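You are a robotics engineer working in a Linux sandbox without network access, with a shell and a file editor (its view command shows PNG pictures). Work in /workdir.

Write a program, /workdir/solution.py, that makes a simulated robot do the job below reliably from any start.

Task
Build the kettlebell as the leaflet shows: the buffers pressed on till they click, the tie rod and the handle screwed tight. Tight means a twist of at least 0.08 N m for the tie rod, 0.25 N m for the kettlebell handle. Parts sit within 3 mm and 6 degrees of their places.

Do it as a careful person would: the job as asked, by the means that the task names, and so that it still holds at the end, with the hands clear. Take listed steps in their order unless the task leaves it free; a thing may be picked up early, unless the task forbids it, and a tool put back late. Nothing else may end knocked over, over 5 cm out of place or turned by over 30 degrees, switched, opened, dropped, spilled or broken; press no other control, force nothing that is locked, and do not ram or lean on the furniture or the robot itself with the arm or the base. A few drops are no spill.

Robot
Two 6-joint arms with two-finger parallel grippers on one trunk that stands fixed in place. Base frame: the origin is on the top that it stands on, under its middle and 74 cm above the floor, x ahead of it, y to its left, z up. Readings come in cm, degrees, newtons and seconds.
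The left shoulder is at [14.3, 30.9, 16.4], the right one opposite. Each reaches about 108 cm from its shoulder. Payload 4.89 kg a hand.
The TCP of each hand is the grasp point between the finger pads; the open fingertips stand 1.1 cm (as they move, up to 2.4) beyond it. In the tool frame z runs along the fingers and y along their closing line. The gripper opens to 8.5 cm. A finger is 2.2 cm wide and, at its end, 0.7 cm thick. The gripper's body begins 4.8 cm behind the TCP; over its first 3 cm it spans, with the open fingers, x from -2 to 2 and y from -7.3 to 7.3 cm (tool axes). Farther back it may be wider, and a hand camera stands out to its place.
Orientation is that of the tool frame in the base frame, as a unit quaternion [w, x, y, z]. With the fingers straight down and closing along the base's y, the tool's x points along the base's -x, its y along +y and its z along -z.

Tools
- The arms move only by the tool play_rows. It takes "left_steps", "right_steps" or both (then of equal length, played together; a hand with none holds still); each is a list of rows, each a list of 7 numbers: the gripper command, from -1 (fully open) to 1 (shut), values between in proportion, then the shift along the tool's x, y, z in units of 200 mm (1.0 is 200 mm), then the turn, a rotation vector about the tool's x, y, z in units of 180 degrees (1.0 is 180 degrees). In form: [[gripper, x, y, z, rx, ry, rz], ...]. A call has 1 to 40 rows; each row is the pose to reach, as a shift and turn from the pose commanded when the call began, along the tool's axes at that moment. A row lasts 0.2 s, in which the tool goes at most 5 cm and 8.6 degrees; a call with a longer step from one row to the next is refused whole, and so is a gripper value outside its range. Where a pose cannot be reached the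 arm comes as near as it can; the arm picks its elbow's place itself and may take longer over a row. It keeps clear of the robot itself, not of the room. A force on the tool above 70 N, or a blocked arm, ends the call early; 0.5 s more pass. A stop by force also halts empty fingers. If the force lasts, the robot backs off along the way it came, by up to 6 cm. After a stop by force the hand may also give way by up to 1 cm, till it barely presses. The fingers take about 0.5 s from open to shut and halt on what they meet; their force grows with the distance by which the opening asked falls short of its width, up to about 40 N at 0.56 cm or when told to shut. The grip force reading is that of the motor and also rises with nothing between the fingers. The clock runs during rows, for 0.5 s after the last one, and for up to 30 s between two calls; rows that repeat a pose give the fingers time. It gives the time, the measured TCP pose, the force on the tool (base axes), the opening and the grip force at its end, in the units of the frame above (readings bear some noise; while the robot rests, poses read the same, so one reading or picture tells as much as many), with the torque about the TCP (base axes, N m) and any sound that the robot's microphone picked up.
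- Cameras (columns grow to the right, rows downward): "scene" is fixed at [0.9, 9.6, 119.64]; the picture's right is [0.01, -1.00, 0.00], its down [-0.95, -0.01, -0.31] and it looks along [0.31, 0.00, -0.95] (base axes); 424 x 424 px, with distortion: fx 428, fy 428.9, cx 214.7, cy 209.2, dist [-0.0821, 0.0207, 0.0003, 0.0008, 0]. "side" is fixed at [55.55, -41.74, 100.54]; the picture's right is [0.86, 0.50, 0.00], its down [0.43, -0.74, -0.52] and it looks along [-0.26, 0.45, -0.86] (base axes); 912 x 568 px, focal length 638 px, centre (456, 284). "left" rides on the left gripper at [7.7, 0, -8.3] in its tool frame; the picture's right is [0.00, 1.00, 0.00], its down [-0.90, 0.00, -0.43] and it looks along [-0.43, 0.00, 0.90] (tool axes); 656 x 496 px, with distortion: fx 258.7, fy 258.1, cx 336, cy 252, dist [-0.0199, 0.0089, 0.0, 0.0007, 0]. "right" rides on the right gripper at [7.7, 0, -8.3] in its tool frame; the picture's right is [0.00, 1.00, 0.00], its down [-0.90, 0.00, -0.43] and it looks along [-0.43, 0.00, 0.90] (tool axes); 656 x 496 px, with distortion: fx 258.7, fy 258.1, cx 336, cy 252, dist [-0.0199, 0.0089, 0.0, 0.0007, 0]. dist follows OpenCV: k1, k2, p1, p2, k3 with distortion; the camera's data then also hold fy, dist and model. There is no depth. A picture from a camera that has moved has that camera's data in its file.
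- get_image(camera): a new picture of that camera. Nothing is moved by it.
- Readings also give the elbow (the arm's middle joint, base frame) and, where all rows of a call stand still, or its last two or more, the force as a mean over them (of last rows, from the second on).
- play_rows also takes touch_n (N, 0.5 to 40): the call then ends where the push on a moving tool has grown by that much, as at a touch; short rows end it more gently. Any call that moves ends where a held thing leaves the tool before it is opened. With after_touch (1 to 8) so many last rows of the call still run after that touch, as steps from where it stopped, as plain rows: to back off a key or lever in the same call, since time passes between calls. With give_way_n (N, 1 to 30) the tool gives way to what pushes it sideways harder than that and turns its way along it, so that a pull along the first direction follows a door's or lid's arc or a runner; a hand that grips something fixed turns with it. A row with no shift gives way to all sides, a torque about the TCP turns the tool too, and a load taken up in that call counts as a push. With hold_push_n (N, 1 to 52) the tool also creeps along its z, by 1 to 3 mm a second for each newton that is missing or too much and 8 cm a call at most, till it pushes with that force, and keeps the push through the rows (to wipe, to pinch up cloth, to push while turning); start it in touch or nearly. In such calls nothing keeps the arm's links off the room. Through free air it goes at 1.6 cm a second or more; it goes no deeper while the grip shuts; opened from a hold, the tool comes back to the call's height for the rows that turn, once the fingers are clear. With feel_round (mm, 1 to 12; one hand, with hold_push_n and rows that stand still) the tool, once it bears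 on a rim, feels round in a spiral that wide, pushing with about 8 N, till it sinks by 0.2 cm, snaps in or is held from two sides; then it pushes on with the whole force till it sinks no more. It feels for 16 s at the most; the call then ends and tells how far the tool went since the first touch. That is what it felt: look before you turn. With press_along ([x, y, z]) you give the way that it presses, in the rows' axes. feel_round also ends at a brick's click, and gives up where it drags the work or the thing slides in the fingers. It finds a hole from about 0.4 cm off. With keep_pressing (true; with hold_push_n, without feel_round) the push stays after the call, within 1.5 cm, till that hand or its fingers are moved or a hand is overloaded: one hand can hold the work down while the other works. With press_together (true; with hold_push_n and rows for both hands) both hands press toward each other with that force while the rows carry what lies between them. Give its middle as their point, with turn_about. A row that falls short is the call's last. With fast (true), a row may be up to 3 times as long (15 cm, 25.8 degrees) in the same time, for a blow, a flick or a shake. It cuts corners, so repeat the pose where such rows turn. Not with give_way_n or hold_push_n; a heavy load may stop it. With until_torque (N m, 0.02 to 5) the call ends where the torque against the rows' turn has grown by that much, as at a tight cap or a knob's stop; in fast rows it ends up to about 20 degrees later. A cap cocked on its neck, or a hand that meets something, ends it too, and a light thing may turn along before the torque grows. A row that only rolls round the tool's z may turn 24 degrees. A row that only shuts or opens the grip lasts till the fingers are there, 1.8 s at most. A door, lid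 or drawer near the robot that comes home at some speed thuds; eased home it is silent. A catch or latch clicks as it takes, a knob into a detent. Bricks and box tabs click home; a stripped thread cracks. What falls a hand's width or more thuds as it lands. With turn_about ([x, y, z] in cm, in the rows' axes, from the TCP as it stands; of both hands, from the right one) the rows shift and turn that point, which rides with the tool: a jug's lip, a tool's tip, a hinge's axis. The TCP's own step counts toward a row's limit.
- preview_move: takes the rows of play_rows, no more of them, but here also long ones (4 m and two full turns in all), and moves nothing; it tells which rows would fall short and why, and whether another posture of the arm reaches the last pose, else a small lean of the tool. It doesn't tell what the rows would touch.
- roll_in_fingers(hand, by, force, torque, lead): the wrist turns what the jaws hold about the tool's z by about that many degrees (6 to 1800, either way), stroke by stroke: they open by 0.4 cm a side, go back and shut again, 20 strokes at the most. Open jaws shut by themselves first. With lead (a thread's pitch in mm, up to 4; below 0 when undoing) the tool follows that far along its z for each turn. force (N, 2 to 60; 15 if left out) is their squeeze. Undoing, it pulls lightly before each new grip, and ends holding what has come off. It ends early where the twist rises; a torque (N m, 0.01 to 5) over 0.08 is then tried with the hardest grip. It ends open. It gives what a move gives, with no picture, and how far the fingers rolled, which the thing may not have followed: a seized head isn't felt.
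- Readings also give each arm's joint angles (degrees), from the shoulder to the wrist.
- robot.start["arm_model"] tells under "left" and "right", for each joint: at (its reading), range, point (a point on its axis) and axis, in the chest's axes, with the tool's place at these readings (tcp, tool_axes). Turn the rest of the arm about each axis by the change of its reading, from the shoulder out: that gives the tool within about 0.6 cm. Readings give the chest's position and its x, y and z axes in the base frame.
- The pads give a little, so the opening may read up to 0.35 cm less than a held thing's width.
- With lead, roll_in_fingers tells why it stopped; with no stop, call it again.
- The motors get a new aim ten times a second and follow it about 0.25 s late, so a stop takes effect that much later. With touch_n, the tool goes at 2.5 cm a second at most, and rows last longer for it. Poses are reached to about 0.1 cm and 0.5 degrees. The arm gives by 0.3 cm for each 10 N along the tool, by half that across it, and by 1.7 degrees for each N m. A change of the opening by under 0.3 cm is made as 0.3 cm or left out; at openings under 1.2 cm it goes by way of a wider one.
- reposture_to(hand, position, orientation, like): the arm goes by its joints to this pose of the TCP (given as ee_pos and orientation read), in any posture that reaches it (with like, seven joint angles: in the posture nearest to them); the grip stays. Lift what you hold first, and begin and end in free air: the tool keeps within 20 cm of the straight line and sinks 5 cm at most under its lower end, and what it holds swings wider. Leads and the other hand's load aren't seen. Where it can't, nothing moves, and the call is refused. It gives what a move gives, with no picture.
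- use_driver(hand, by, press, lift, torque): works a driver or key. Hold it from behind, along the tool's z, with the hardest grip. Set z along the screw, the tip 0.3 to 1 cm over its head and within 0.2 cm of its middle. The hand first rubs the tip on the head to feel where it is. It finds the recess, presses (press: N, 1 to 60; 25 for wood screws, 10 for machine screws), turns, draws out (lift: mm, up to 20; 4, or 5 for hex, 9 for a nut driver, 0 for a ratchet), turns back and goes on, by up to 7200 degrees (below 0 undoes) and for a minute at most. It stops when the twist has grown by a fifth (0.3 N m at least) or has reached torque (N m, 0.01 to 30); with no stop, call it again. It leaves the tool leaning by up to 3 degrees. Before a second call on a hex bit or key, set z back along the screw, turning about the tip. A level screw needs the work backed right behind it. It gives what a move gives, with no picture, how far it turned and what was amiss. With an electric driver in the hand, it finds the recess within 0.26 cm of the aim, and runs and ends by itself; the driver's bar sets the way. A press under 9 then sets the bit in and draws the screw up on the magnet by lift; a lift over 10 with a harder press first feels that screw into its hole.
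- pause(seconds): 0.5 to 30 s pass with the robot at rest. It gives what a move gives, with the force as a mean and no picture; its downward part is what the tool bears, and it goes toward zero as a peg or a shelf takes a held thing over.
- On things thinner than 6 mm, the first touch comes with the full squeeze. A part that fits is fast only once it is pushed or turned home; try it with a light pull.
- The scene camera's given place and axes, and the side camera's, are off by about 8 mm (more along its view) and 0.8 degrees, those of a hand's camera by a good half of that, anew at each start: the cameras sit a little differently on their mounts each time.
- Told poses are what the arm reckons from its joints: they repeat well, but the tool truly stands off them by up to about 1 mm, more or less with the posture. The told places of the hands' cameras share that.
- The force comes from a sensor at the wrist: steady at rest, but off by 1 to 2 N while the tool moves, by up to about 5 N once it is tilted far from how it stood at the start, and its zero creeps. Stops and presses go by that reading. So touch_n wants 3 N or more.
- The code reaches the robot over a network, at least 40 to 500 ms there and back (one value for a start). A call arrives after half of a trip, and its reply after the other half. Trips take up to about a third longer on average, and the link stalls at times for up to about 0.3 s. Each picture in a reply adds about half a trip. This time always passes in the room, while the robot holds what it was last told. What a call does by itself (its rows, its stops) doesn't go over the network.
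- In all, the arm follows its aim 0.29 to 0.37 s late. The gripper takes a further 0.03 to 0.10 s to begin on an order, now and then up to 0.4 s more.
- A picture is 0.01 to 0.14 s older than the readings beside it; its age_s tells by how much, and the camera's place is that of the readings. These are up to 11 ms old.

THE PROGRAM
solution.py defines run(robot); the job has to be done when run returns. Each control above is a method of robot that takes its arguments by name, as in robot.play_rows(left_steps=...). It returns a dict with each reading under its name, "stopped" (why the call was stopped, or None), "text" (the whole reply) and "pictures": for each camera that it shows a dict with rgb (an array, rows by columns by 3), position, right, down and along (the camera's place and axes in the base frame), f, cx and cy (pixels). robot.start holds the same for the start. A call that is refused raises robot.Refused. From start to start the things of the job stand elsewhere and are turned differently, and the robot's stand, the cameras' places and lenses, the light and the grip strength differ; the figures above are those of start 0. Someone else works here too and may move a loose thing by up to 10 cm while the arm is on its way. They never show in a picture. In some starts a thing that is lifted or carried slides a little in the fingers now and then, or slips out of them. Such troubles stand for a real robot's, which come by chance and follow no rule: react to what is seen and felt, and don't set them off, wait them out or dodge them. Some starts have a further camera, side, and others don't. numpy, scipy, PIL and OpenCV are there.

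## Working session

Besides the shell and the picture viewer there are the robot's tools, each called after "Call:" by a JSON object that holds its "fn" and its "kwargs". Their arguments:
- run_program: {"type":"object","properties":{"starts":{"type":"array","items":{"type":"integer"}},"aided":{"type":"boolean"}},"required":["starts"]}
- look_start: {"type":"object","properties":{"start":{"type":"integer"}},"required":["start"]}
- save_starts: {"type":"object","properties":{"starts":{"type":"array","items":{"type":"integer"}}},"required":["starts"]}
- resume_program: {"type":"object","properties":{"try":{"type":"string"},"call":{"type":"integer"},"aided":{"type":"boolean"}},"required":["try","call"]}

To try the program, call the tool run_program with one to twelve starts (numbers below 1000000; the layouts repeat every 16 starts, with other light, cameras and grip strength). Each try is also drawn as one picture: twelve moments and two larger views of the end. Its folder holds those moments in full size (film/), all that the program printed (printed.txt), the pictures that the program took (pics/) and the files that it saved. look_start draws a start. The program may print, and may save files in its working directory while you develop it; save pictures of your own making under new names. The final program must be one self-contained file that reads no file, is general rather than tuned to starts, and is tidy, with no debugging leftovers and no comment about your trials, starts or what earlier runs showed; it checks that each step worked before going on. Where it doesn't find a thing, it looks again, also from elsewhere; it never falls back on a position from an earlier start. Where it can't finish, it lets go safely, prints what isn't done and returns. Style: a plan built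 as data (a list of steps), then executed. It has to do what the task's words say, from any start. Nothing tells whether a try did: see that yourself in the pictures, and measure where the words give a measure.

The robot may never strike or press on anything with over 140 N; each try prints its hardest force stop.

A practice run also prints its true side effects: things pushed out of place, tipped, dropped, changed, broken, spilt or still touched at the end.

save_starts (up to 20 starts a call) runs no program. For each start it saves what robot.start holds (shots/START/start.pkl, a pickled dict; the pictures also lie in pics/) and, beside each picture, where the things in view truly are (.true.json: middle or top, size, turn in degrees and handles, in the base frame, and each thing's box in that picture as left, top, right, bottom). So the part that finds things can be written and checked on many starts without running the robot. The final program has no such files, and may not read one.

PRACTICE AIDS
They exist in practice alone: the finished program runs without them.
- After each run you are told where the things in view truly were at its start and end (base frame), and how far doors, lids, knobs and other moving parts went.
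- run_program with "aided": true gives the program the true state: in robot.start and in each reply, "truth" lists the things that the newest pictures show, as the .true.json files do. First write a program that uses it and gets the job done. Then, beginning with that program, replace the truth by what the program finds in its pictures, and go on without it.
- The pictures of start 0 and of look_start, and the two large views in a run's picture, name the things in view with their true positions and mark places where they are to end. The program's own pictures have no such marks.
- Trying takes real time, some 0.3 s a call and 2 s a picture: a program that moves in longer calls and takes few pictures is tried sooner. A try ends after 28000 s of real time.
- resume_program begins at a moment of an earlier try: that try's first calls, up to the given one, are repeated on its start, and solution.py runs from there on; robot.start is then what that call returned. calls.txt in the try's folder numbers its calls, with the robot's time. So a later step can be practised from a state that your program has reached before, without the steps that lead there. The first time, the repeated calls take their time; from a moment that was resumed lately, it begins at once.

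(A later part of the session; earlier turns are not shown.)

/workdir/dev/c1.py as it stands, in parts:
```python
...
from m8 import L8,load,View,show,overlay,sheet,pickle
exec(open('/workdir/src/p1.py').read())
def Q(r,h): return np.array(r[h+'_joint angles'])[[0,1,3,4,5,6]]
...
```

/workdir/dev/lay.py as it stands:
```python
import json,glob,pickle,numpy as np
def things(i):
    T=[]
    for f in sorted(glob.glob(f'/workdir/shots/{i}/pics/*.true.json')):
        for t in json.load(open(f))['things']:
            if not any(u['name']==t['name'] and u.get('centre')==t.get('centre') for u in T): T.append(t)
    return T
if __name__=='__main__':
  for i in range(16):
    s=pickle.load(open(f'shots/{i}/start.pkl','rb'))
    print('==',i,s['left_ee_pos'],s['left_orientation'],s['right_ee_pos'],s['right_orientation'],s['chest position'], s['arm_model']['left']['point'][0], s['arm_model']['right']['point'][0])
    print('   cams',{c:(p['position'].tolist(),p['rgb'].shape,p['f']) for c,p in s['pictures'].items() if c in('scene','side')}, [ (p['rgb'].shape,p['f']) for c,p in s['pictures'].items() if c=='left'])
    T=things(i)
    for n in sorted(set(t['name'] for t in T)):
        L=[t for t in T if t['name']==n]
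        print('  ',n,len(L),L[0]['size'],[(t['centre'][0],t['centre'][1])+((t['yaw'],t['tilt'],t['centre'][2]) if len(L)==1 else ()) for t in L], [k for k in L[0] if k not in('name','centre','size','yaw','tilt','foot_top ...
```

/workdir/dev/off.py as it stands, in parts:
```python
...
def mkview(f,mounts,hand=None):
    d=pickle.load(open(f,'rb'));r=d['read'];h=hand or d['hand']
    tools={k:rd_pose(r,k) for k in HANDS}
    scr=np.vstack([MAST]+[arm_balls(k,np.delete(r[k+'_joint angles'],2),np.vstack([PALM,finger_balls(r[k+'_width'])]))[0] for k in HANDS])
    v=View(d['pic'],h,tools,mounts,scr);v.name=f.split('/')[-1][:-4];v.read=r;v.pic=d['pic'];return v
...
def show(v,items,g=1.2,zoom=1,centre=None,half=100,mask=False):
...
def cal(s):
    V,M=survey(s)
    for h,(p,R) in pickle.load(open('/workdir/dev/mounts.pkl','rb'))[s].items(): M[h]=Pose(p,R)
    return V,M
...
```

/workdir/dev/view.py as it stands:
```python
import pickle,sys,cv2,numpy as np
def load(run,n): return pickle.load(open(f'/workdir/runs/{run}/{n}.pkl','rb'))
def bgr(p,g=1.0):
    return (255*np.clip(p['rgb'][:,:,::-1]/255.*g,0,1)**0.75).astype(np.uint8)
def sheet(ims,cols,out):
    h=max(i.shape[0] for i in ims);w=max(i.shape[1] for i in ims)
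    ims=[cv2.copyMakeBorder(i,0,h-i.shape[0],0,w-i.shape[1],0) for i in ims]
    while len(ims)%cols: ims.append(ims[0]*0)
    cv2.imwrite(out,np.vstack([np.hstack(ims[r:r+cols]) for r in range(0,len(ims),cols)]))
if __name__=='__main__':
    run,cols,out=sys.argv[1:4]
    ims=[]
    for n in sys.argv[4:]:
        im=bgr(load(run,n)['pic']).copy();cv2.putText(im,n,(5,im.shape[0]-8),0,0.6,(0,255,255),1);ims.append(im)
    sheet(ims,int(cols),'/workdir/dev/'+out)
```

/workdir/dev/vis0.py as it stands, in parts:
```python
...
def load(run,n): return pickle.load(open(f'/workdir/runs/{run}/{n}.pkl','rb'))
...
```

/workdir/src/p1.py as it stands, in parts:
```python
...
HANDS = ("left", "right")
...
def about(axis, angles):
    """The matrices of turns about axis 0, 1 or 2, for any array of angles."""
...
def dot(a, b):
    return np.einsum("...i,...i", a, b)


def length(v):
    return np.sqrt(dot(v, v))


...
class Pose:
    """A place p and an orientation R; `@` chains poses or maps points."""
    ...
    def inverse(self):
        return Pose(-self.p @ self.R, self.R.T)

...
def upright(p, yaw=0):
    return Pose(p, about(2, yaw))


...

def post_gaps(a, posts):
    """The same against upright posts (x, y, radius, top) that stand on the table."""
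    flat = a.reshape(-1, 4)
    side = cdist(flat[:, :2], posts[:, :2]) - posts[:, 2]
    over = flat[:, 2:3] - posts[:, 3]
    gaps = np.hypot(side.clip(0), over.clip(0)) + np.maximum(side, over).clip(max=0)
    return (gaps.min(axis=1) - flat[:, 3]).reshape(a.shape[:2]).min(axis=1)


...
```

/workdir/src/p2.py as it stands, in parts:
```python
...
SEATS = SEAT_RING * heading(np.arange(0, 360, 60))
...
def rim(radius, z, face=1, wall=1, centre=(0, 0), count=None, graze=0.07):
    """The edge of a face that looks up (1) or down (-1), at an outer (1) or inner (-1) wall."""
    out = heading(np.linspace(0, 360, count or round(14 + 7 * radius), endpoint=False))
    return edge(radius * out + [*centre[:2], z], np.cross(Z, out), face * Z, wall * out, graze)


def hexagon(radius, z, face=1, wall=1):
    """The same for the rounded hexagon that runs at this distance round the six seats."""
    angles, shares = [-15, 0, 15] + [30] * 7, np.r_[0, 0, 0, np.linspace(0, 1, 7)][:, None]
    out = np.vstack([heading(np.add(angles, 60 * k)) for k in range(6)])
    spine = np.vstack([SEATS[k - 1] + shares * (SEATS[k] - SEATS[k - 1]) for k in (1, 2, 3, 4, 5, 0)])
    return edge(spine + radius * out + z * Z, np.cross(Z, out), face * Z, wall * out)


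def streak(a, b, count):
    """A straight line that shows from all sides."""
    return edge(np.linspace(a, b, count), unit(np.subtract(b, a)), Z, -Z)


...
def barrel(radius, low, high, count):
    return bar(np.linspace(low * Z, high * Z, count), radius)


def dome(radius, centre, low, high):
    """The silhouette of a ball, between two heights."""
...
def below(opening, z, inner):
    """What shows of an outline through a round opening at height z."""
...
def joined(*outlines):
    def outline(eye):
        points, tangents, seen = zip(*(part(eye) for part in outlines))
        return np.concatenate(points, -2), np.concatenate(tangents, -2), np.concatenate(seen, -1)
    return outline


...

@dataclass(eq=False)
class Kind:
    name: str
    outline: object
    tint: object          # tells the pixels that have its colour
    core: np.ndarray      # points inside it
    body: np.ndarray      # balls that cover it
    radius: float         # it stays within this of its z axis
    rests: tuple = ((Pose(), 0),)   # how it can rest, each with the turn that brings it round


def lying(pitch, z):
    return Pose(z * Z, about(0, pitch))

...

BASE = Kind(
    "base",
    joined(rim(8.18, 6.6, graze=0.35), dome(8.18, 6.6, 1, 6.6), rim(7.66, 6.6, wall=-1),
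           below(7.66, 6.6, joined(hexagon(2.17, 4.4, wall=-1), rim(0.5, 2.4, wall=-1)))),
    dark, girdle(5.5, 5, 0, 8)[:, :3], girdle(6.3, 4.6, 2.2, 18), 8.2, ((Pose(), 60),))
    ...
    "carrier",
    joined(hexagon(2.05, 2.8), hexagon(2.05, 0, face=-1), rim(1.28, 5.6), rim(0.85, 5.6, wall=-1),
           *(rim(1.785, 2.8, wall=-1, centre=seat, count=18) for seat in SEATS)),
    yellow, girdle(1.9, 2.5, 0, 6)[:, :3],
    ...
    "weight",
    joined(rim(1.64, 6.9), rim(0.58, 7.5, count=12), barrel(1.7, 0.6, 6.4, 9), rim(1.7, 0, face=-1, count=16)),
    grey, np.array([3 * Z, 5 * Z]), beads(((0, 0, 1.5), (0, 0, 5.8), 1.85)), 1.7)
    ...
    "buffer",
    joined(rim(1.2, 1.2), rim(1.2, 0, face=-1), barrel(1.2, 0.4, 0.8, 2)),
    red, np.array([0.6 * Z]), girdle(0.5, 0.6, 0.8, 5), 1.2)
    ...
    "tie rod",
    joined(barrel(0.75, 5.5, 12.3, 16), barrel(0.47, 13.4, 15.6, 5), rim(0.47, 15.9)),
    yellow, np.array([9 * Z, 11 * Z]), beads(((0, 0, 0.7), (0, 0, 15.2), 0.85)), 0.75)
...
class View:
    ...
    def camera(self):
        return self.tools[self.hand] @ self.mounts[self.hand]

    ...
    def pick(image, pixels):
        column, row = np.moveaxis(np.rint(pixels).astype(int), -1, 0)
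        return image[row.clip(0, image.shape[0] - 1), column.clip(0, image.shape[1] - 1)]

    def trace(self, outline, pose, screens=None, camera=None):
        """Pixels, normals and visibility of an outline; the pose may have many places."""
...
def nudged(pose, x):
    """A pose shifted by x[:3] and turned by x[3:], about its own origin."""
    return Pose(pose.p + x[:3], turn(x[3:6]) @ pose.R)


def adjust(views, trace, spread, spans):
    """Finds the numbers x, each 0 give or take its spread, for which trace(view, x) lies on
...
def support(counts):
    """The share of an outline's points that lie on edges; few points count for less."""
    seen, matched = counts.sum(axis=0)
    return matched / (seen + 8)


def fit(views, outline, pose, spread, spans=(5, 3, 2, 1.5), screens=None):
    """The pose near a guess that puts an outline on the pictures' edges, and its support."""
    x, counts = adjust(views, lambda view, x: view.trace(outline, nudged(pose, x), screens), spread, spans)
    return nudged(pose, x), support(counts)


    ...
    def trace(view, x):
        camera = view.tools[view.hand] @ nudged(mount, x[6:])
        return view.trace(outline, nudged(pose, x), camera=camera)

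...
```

View /workdir/dev/a.png

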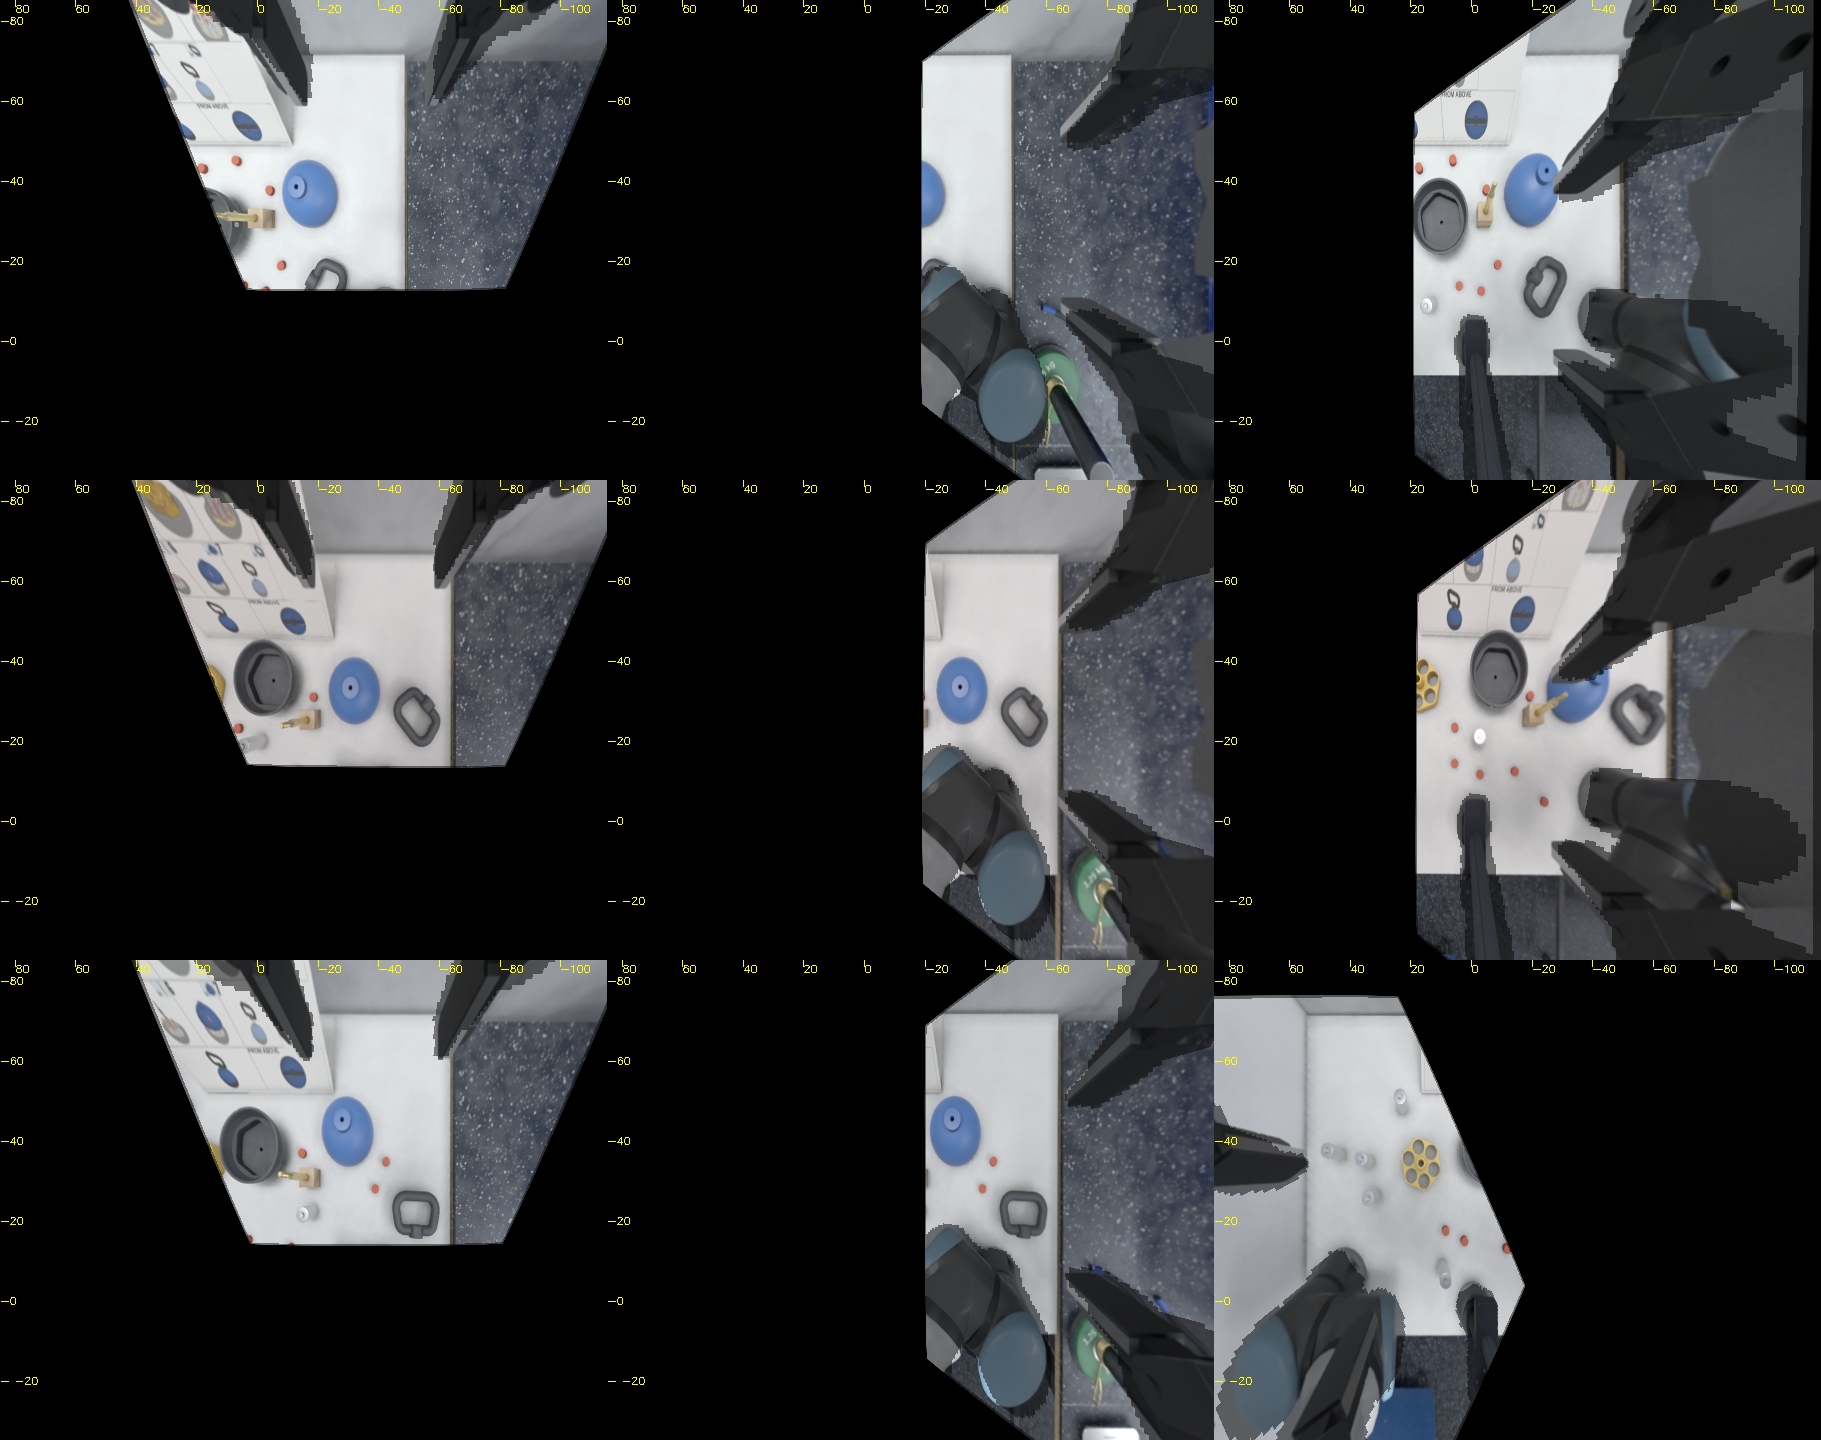

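```bash
cd /workdir && for r in 005 006 007 008 009 010 011 012 013; do echo $r $(cd runs/${r}_start9; ls -tr *.pkl | sed 's/.pkl//' | tr '\n' ' '); done; cat dev/e10.py | head -70; sed -n 1,60p dev/e4.py
```

```text
005 car_held car_over car_in w0_at w0_held w0_over w0_in w1_at w1_held w1_over w1_in b0_at b0_held b0_over b0_in
006 rod_grip rod_held rod_side rod_over rod_in rod_rel rod_r0 rod_r1 rod_r2 rod_r3
007
008 sh_grip sh_held sh_over sh_in sh_rel sh_top sh_side
009 sh_in17.5 sh_in16.9 sh_in16.3 sh_in15.5 sh_rel sh_top sh_side ha_held ha_side
010 g0 g1 g2 t0 t1 t1s g3 g4 t2 g5 g6 i0 i1 i2 i3
011 o0 o1 o2 o3 o4
012 p0
013 p0 p2 end end2
def run(robot):
    b=Bot(robot);A=np.array
    h='left';o='right';base=A([34.12,-.55,0])
    def look(n,c): b.snap(c,n);b.last=robot.pause(seconds=.5);tr(b,'kettlebell handle',base)
    def rel(rows,**kw): b.last=robot.play_rows(left_steps=[[g,0,0,z/20,0,0,a/180] for g,z,a in rows],**kw)
    b.grip[o]=-0.18;b.grip[h]=1
    for i in range(20):
        rel([(1,.075*k/9,20*k) for k in range(1,10)],until_torque=.35);b.say(h,'turn')
        st=b.last['stopped']
        if st or i%4==0: look(f'p{i}',o)
        if st: break
        rel([(-.18,0,0)]*2+[(-.18,-4.5,0)]+[(-.18,-4.5,-22.5*k) for k in range(1,9)]+[(-.18,-2,-180),(-.18,0,-180),(-.18,0,-180),(1,0,-180),(1,0,-180)]);b.say(h,'grip')
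    for i in range(8):
        rel([(1,0,2)]);b.say(h,'more');tr(b,'kettlebell base',base)
    rel([(-.18,0,0)]*2+[(-.18,-4.5,0)]);look('end',o);look('end2',h)
def run(robot):
    b=Bot(robot);A=np.array
    b.grip['left']=0.2
    def look(n,name,near,c=None):
        b.snap(c or h,n);b.last=robot.pause(seconds=.5);tr(b,name,near)
    b.line('left',b.pose('left')[0]+[0,0,10]);b.go('left',[40,35,32],down(0))
    h='right'
    c=A([30.42,-13.58,0]);base=A([34.06,-.60,0])
    b.jaws(h,4)
    b.go(h,c+[0,0,28],down(30));b.line(h,c+[0,0,13.6],down(30));b.say(h,'at')
    b.jaws(h,0);b.say(h,'grip');look('rod_grip','tie rod',c)
    b.line(h,c+[0,0,27],down(30));b.say(h,'lift');look('rod_held','tie rod',c);look('rod_side','tie rod',c,'side')
    b.line(h,base+[0,0,27],down(30));b.line(h,base+[0,0,22.4],down(30));b.say(h,'over');look('rod_over','tie rod',base)
    b.line(h,base+[0,0,13.5],down(30),step=.6,touch_n=5);b.say(h,'in');look('rod_in','tie rod',base)
    b.jaws(h,2.5);b.say(h,'rel');look('rod_rel','tie rod',base)
    for i in range(4):
        b.last=robot.roll_in_fingers(hand=h,by=1080,force=15,torque=0.14,lead=1.5);b.say(h,'roll');look(f'rod_r{i}','tie rod',base)
        if b.last['stopped'] or 'twist' in ' '.join(extra(b.last)):breakls: cannot access '*.pkl': No such file or directory
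```

```bash
cd /workdir && cat > dev/t6.py <<'E'
from off import *
V,M=cal(9)
def L(run,n):
    f=f'/workdir/runs/{run}_start9/{n}.pkl';d=pickle.load(open(f,'rb'));r=d['read']
    h=min(HANDS,key=lambda h:length(np.array(r[h+'_ee_pos'])-d['pic']['position']));return mkview(f,M,h)
if __name__=='__main__':
  ims=[]
  for run,n,kind,z in(('005','car_held',CARRIER,5.7),('005','car_over',CARRIER,5.7),('005','w0_at',WEIGHT,7.7),('005','w0_held',WEIGHT,7.7),('005','w1_over',WEIGHT,7.7),('005','b0_at',BUFFER,2.65),('005','b0_held',BUFFER,2.65),('005','b0_over',BUFFER,2.65),('006','rod_held',ROD,13.4),('006','rod_over',ROD,13.4),('008','sh_held',SHELL,10.85),('008','sh_over',SHELL,10.85)):
    v=L(run,n);T=v.tools[v.hand];best=None
    for yaw in(range(0,60,6) if kind is CARRIER else [0]):
        f=fit([v],kind.outline,upright(T.p-z*Z,yaw),(.3,.3,.3,2,2,5))
        if best is None or f[1]>best[1]: best=f
    P,s=best;g=T.inverse()@P
    print(n,v.hand,round(s,2),T.inverse()@(P@(z*Z)),g.R[:,2]*57.3,v.read[v.hand+'_width'])
    big=kind in(CARRIER,SHELL)
    ims.append(show(v,[(kind.outline,P)],centre=P@(z*.6*Z),half=160 if big else 80,zoom=1.5 if big else 3,g=1.4,mask=True))
  sheet(ims,4,'/workdir/dev/a.png')
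E
cd dev && python3 t6.py
```

```text
car_held left 0.75 [-0.013 -0.086 -0.013] [ -0.411  -0.518 -57.296] 2.6
car_over left 0.8 [ 0.018 -0.09  -0.052] [ -0.356  -0.589 -57.296] 2.6
w0_at left 0.65 [ 0.099 -0.133  0.034] [  1.541  -0.166 -57.279] 5.52
w0_held left 0.71 [-0.004 -0.076  0.108] [  0.557  -0.181 -57.297] 3.36
w1_over left 0.67 [ 0.094 -0.032 -0.128] [  1.894   0.478 -57.267] 3.4
b0_at left 0.72 [-0.242 -0.093  0.431] [  0.278  -0.492 -57.297] 4.53
b0_held left 0.24 [-0.098 -0.031 -0.082] [ -0.682  -0.415 -57.294] 2.0
b0_over left 0.54 [-0.233 -0.097  0.349] [ -0.121  -0.936 -57.292] 2.39
rod_held right 0.68 [-0.072 -0.035  0.129] [  0.137   0.006 -57.3  ] 1.47
rod_over right 0.59 [-0.02  -0.014  0.074] [  0.441   0.293 -57.298] 1.47
sh_held right 0.85 [-0.126 -0.039 -0.026] [  0.437  -0.15  -57.298] 4.39
sh_over right 0.84 [-0.141 -0.046 -0.019] [  0.398  -0.164 -57.298] 4.39
```

View /workdir/dev/a.png

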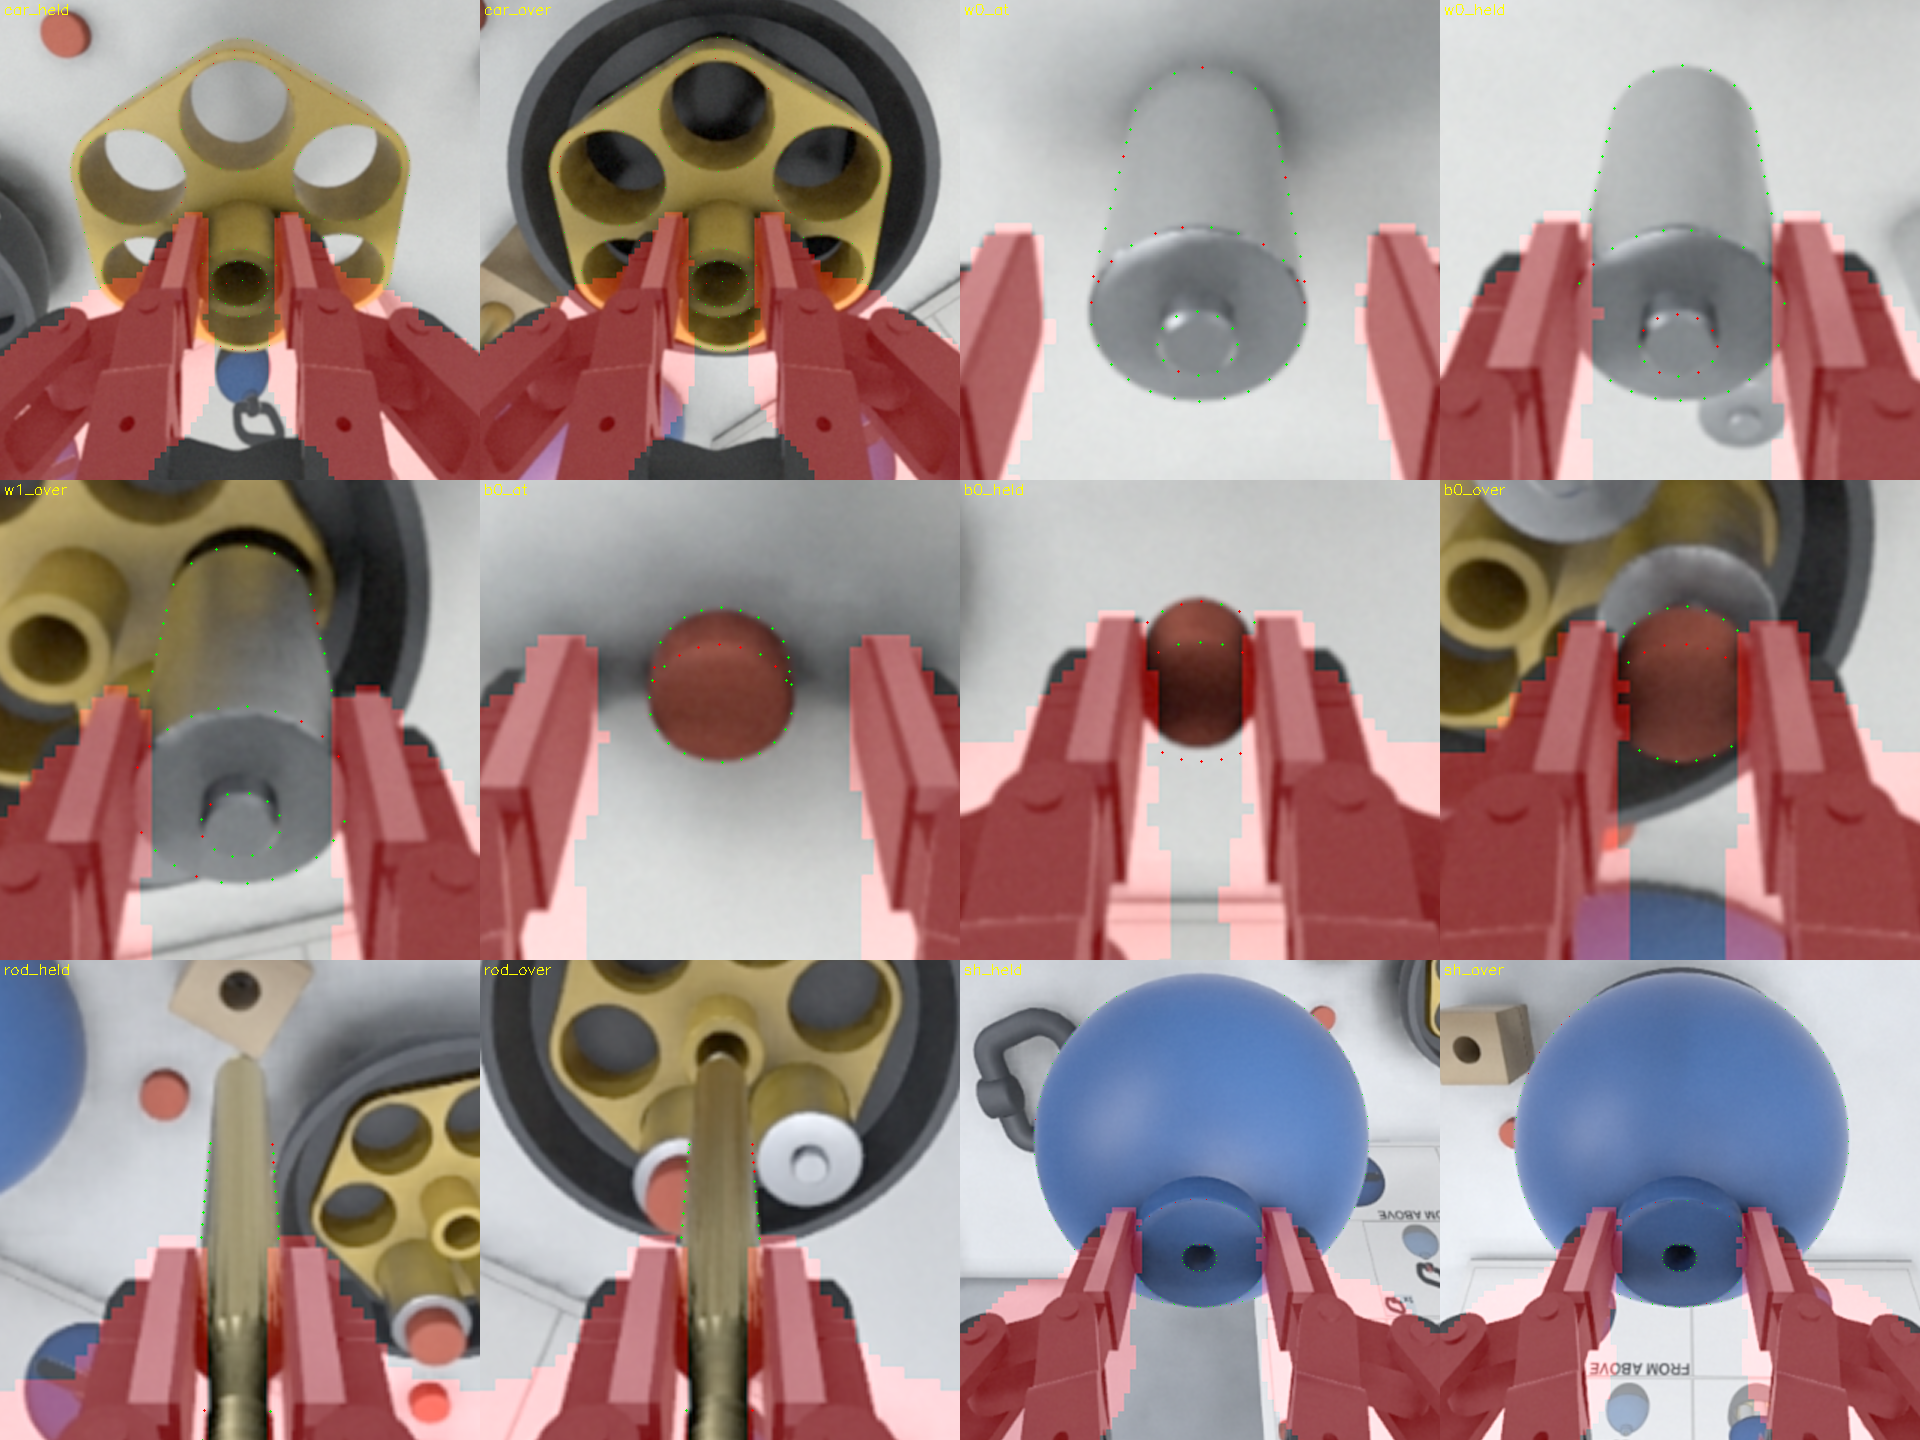

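```bash
cd /workdir && cat > dev/t7.py <<'E'
from t6 import *
def dims(name,mk,d0,s,sel,extra=(),near=28):
    V,M=cal(s);out=[]
    for t in things(s):
        if t['name']!=NAMES[name]: continue
        c=np.array([*t['centre'][:2],0]);P=upright(c,t['yaw'] if name=='carrier' else 0)
        W=[v for v in list(V.values())+list(extra) if length(v.camera.p-c)<near and v.trace(mk(d0),P)[2].mean()>.4]
        if name=='carrier': P=max((fit(W,mk(d0),upright(c,y),(.3,.3,0,0,0,5)) for y in range(0,60,10)),key=lambda f:f[1])[0] if W else P
        if len(W)>=3: out.append((P,W))
    if not out: return
    n=len(d0);views=[(i,v) for i,(P,W) in enumerate(out) for v in W]
    class Wrap:
        def __init__(s,i,v): s.i=i;s.v=v;s.edges=v.edges
    def tr(w,x): return w.v.trace(mk(np.array(d0)+x[:n]),nudged(out[w.i][0],np.r_[x[n+3*w.i:n+3*w.i+2],0,0,0,x[n+3*w.i+2]]))
    x,c=adjust([Wrap(*a) for a in views],tr,[.3*k for k in sel]+[.3,.3,2*(name=='carrier')]*len(out),(3,2,1.5,1.5))
    print(name,s,len(views),np.array(d0)+x[:n],round(support(c),2))
for s in range(16):
    dims('buffer',lambda d:joined(rim(d[0],d[1],count=30),rim(d[2],d[3],face=-1,count=30)),[1.2,1.2,1.2,0],s,[1,1,1,0],near=36)
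for s in range(16):
    dims('weight',lambda d:joined(rim(d[0],d[1],count=30),rim(d[2],d[3],count=12),barrel(d[4],.6,6.4,9),rim(d[5],0,face=-1,count=16)),[1.64,6.9,.58,7.5,1.7,1.7],s,[1]*6,near=36)
for s in range(16):
    dims('carrier',lambda d:joined(hexagon(d[0],d[1]),hexagon(d[2],0,face=-1),rim(d[3],d[4],count=23),rim(d[5],d[4],wall=-1,count=20),*(rim(d[6],d[1],wall=-1,centre=seat*d[7]/4.1,count=18) for seat in SEATS)),[2.05,2.8,2.05,1.28,5.6,.85,1.785,4.1],s,[1]*8,near=40)
for s in range(16):
    dims('tie rod',lambda d:joined(barrel(d[0],5.5,12.3,16),barrel(d[1],13.4,15.6,5),rim(d[2],d[3],count=16)),[.75,.47,.47,16.1],s,[1]*4,near=36)
E
cd dev && python3 t7.py; cat > t8.py <<'E'
from t6 import *
V,M=cal(9);ims=[]
for n in('r8','r9','r10','r11','r12','r13','l8','r1'):
    ims.append(show(V[n],[],centre=(30.45,-13.55,11),half=60,zoom=4,g=1.4))
sheet(ims,4,'/workdir/dev/a.png')
E
python3 t8.py
```

```text
buffer 0 23 [1.161 1.052 1.168 0.   ] 0.74
buffer 2 12 [1.151 1.126 1.162 0.   ] 0.84
buffer 3 10 [1.168 1.026 1.197 0.   ] 0.85
buffer 4 6 [1.147 1.164 1.134 0.   ] 0.78
buffer 5 11 [1.163 1.108 1.169 0.   ] 0.8
buffer 6 17 [1.154 1.117 1.162 0.   ] 0.88
buffer 7 15 [1.157 1.02  1.176 0.   ] 0.87
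buffer 8 9 [1.168 1.05  1.19  0.   ] 0.74
buffer 9 20 [1.168 0.995 1.202 0.   ] 0.91
buffer 11 15 [1.165 0.998 1.189 0.   ] 0.89
buffer 12 13 [1.163 1.014 1.193 0.   ] 0.93
buffer 13 24 [1.152 1.104 1.161 0.   ] 0.8
buffer 14 7 [1.151 1.182 1.157 0.   ] 0.82
buffer 15 25 [1.156 1.02  1.198 0.   ] 0.85
weight 0 9 [1.693 6.817 0.572 7.367 1.685 1.679] 0.62
weight 1 3 [1.674 6.884 0.513 7.544 1.686 1.629] 0.63
weight 2 4 [1.68  6.821 0.581 7.405 1.676 1.704] 0.7
weight 4 9 [1.686 6.741 0.592 7.296 1.693 1.774] 0.7
weight 6 7 [1.682 6.867 0.592 7.403 1.679 1.694] 0.77
weight 7 5 [1.672 6.844 0.51  7.363 1.692 1.665] 0.72
weight 10 3 [1.662 7.125 0.559 7.594 1.671 1.796] 0.7
weight 11 3 [1.692 6.838 0.608 7.381 1.689 1.768] 0.65
weight 12 6 [1.672 6.777 0.549 7.316 1.699 1.733] 0.83
weight 13 6 [1.689 6.922 0.492 7.448 1.688 1.655] 0.74
weight 15 7 [1.676 6.864 0.494 7.429 1.693 1.664] 0.7
carrier 1 5 [2.096 2.778 2.057 1.287 5.585 0.844 1.773 4.106] 0.8
carrier 2 3 [2.117 2.685 2.118 1.298 5.507 0.831 1.768 4.123] 0.73
carrier 3 6 [2.076 2.852 2.021 1.276 5.649 0.843 1.768 4.094] 0.9
carrier 5 5 [2.084 2.764 2.05  1.304 5.59  0.803 1.747 4.107] 0.73
carrier 6 6 [2.09  2.69  2.101 1.292 5.516 0.826 1.767 4.115] 0.91
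carrier 7 3 [2.119 2.714 2.105 1.312 5.535 0.845 1.772 4.126] 0.81
carrier 8 5 [2.086 2.682 2.101 1.291 5.498 0.85  1.776 4.114] 0.72
carrier 9 5 [2.148 2.522 2.214 1.296 5.353 0.839 1.782 4.147] 0.84
carrier 10 5 [2.093 2.796 2.05  1.282 5.612 0.824 1.758 4.101] 0.91
carrier 11 6 [2.081 2.82  2.025 1.283 5.624 0.831 1.767 4.098] 0.75
carrier 13 5 [2.103 2.766 2.066 1.289 5.606 0.82  1.753 4.115] 0.79
carrier 14 6 [2.081 2.829 2.03  1.28  5.627 0.831 1.767 4.1  ] 0.88
carrier 15 5 [2.096 2.661 2.113 1.282 5.481 0.84  1.77  4.112] 0.77
tie rod 0 5 [ 0.762  0.492  0.347 16.142] 0.65
tie rod 1 6 [ 0.755  0.475  0.343 16.243] 0.81
tie rod 2 7 [ 0.76   0.473  0.347 16.094] 0.83
tie rod 3 6 [ 0.763  0.484  0.497 15.893] 0.74
tie rod 4 7 [ 0.748  0.468  0.334 16.283] 0.64
tie rod 5 7 [ 0.758  0.484  0.346 16.094] 0.72
tie rod 6 6 [ 0.749  0.47   0.345 16.18 ] 0.8
tie rod 7 5 [ 0.718  0.483  0.345 16.178] 0.58
tie rod 8 5 [ 0.761  0.476  0.344 16.147] 0.59
tie rod 9 6 [ 0.75   0.467  0.499 16.067] 0.79
tie rod 10 3 [ 0.746  0.428  0.38  16.059] 0.65
tie rod 11 4 [ 0.748  0.469  0.343 16.16 ] 0.86
tie rod 12 5 [ 0.745  0.463  0.351 16.168] 0.77
tie rod 14 5 [ 0.758  0.477  0.344 16.068] 0.79
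tie rod 15 6 [ 0.74   0.478  0.337 16.189] 0.81
```

View /workdir/dev/a.png

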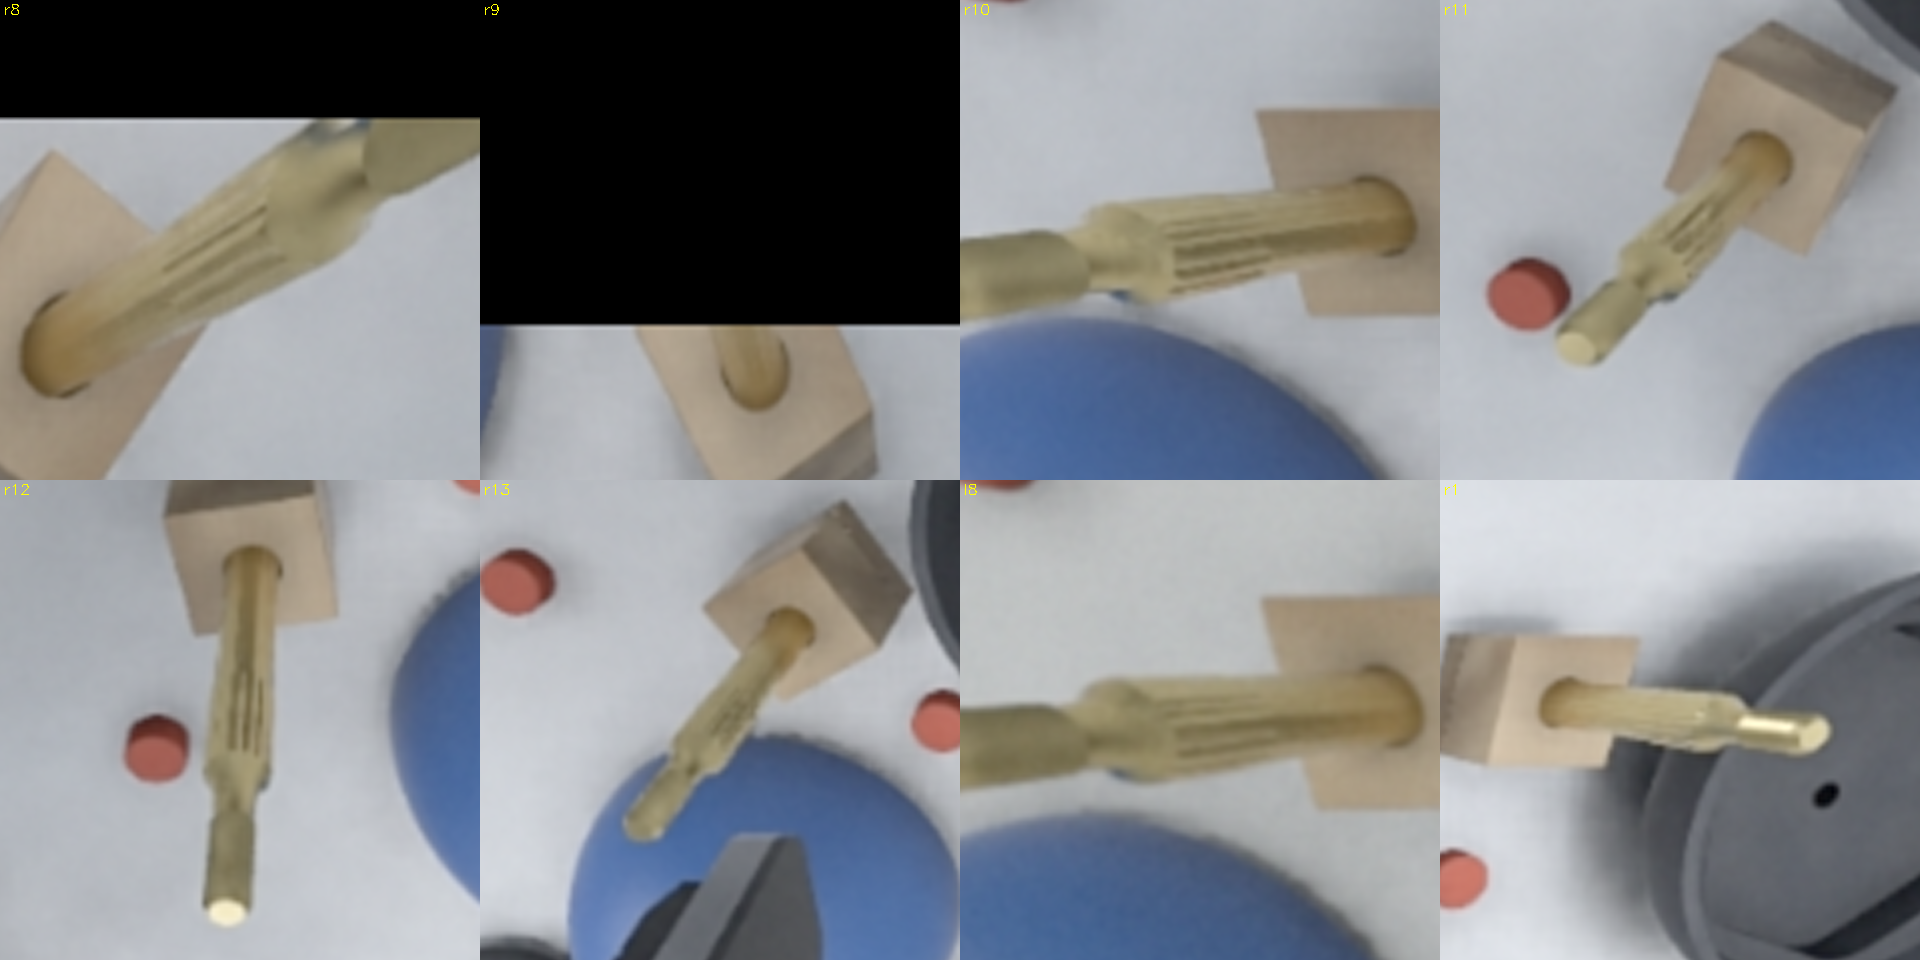

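```bash
cd /workdir && python3 - <<'E'
s=open('src/p1.py').read()
s=s[:s.index('def post_gaps(')]+'''@dataclass
class Room:
    """The bench, given by the corner of its two walls, which may lie farther left by the doubt."""
    corner: tuple = (65, 54)
    doubt: float = 18

    def gaps(self, balls):
        """For each set of balls, its gaps to the leaflet, both walls and the bench on the right."""
        x, y, z, r = np.moveaxis(balls - [*self.corner, 0, 0], -1, 0)
        leaflet = np.max([0.86 * (-20.6 - x) + 0.51 * z, z - 26.5, -81 - y, y + 39 - self.doubt], axis=0)
        clutter = np.max([x + 56, y + 125 - self.doubt, z - 32], axis=0)
        return (np.array([leaflet, -x, -y, clutter]) - r).min(axis=-1).T
'''
open('src/p1.py','w').write(s)
s=open('src/p2.py').read()
s=s.replace('''joined(hexagon(2.05, 2.8), hexagon(2.05, 0, face=-1), rim(1.28, 5.6), rim(0.85, 5.6, wall=-1),
           *(rim(1.785, 2.8, wall=-1, centre=seat, count=18) for seat in SEATS)),''','''joined(hexagon(2.09, 2.8), hexagon(2.05, 0, face=-1), tube_top(0), *(hole(seat) for seat in SEATS)),''')
s=s.replace('''joined(rim(1.64, 6.9), rim(0.58, 7.5, count=12), barrel(1.7, 0.6, 6.4, 9), rim(1.7, 0, face=-1, count=16)),''','''joined(weight_top(0 * Z), barrel(1.69, 0.6, 6.4, 9), rim(1.67, 0.03, face=-1)),''')
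s=s.replace('''joined(rim(1.2, 1.2), rim(1.2, 0, face=-1), barrel(1.2, 0.4, 0.8, 2)),''','''joined(buffer_top(0 * Z), rim(1.16, 0.05, face=-1, count=30), barrel(1.19, 0.4, 0.8, 2)),''')
s=s.replace('''joined(barrel(0.75, 5.5, 12.3, 16), barrel(0.47, 13.4, 15.6, 5), rim(0.47, 15.9)),''','''joined(barrel(0.75, 5.5, 12.3, 16), ROD_TIP),''')
s=s.replace('''joined(rim(8.18, 6.6, graze=0.35), dome(8.18, 6.6, 1, 6.6), rim(7.66, 6.6, wall=-1),
           below(''','''joined(BOWL, below(''')
s=s.replace('''BASE = Kind(''','''def hole(foot):
    return rim(1.77, foot[2] + 2.8, wall=-1, centre=foot, count=18)


def tube_top(z):
    return joined(rim(1.285, z + 5.6), rim(0.83, z + 5.6, wall=-1))


def weight_top(foot):
    return joined(rim(1.68, foot[2] + 6.85, centre=foot), rim(0.57, foot[2] + 7.42, centre=foot, count=12))


def buffer_top(foot):
    return rim(1.155, foot[2] + 1.14, centre=foot, count=30, graze=1)


BOWL = joined(rim(8.18, 6.6, graze=0.35), dome(8.18, 6.6, 1, 6.6), rim(7.66, 6.6, wall=-1))
ROD_TIP = joined(barrel(0.475, 14.0, 15.6, 6), rim(0.345, 15.93))
BENCH = joined(streak((0, -118.5, 0), (-80, -118.5, 0), 30), streak((0, -118.5, 0), (0, 0, 0), 40),
               streak((0, 0, 0), (-80, 0, 0), 30), streak((-80, -118.5, 0), (-80, 0, 0), 30),
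               streak((-20.6, -80.8, 0), (-20.6, -39, 0), 20))

BASE = Kind(''')
open('src/p2.py','w').write(s)
E
cat > dev/t9.py <<'E'
from t6 import *
for s in range(16):
    V,M=cal(s);S=[V[f'r{i}'] for i in (0,1,3,4,5,6,7)];t=time.time()
    grid=np.dstack(np.meshgrid(np.arange(58,80,.5),np.arange(48,78,.5),0)).reshape(-1,3)
    tot=np.zeros(len(grid));cnt=tot.copy()
    for v in S:
        px,n,seen=v.trace(BENCH,Pose(grid));g=v.pick(v.grain,px);nx,ny=np.moveaxis(n,-1,0);tot+=dot(g[...,0]*(nx*nx-ny*ny)+g[...,1]*2*nx*ny,seen);cnt+=seen.sum(-1)
    sc=tot/(cnt+20);b=grid[sc.argmax()];far=length(grid-b)>3
    P,sup=fit(S,BENCH,Pose(b),(1,1,0,0,0,0));rod=[t['centre'] for t in things(s) if t['name']=='tie rod'][0]
    print(s,b,P.p[:2]-rod[:2],round(sup,2),sc.max().round(2),sc[far].max().round(2),round(time.time()-t,1))
sheet([show(v,[(BENCH,P)],zoom=1.01) for v in S[:6]],3,'/workdir/dev/a.png')
for n in('rod_held','rod_over'):
    v=L('006',n);T=v.tools[v.hand];P=Pose(T.p+13.4*T.R[:,2],T.R@about(1,180))
    x,c=adjust([v],lambda v,x:v.trace(joined(barrel(.75,2.5,10.5,16),rim(.75,1.5+x[6],face=-1,count=30)),nudged(P,x)),(.02,.02,0,.1,.1,0,.6),(5,3,2,1.5));print(x,c)
E
cd dev && python3 t9.py
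```

```text
0 [71. 70.  0.] [40.723 73.397] 0.42 0.51 0.39 0.6
1 [71.5 65.   0. ] [40.869 73.571] 0.41 0.55 0.41 0.6
2 [66.5 55.   0. ] [41.065 73.422] 0.43 0.49 0.37 0.6
3 [71.5 55.   0. ] [40.962 73.553] 0.37 0.57 0.43 0.6
4 [71.5 70.   0. ] [40.966 73.657] 0.36 0.52 0.38 0.6
5 [71.5 60.   0. ] [40.793 73.536] 0.33 0.58 0.44 0.6
6 [66.5 55.   0. ] [41.078 73.505] 0.52 0.6 0.45 0.6
7 [66.5 55.   0. ] [41.226 73.605] 0.44 0.63 0.44 0.6
8 [71.5 59.   0. ] [40.871 72.702] 0.52 0.62 0.55 0.6
9 [71.5 60.5  0. ] [41.094 73.61 ] 0.51 0.57 0.47 0.6
10 [66.5 55.   0. ] [41.167 73.055] 0.54 0.55 0.41 0.6
11 [71.5 70.   0. ] [40.998 73.526] 0.38 0.56 0.42 0.6
12 [71.5 55.   0. ] [40.886 73.649] 0.39 0.52 0.36 0.6
13 [71.5 60.5  0. ] [40.863 73.784] 0.39 0.56 0.41 0.6
14 [71.5 54.   0. ] [41.43  72.908] 0.4 0.59 0.52 0.6
15 [71.5 70.5  0. ] [40.782 73.893] 0.49 0.54 0.38 0.6
[ 0.011 -0.02   0.     0.021  0.014  0.    -0.175] [[42 33]]
[ 0.007 -0.014  0.     0.034  0.02   0.    -0.291] [[42 31]]
```

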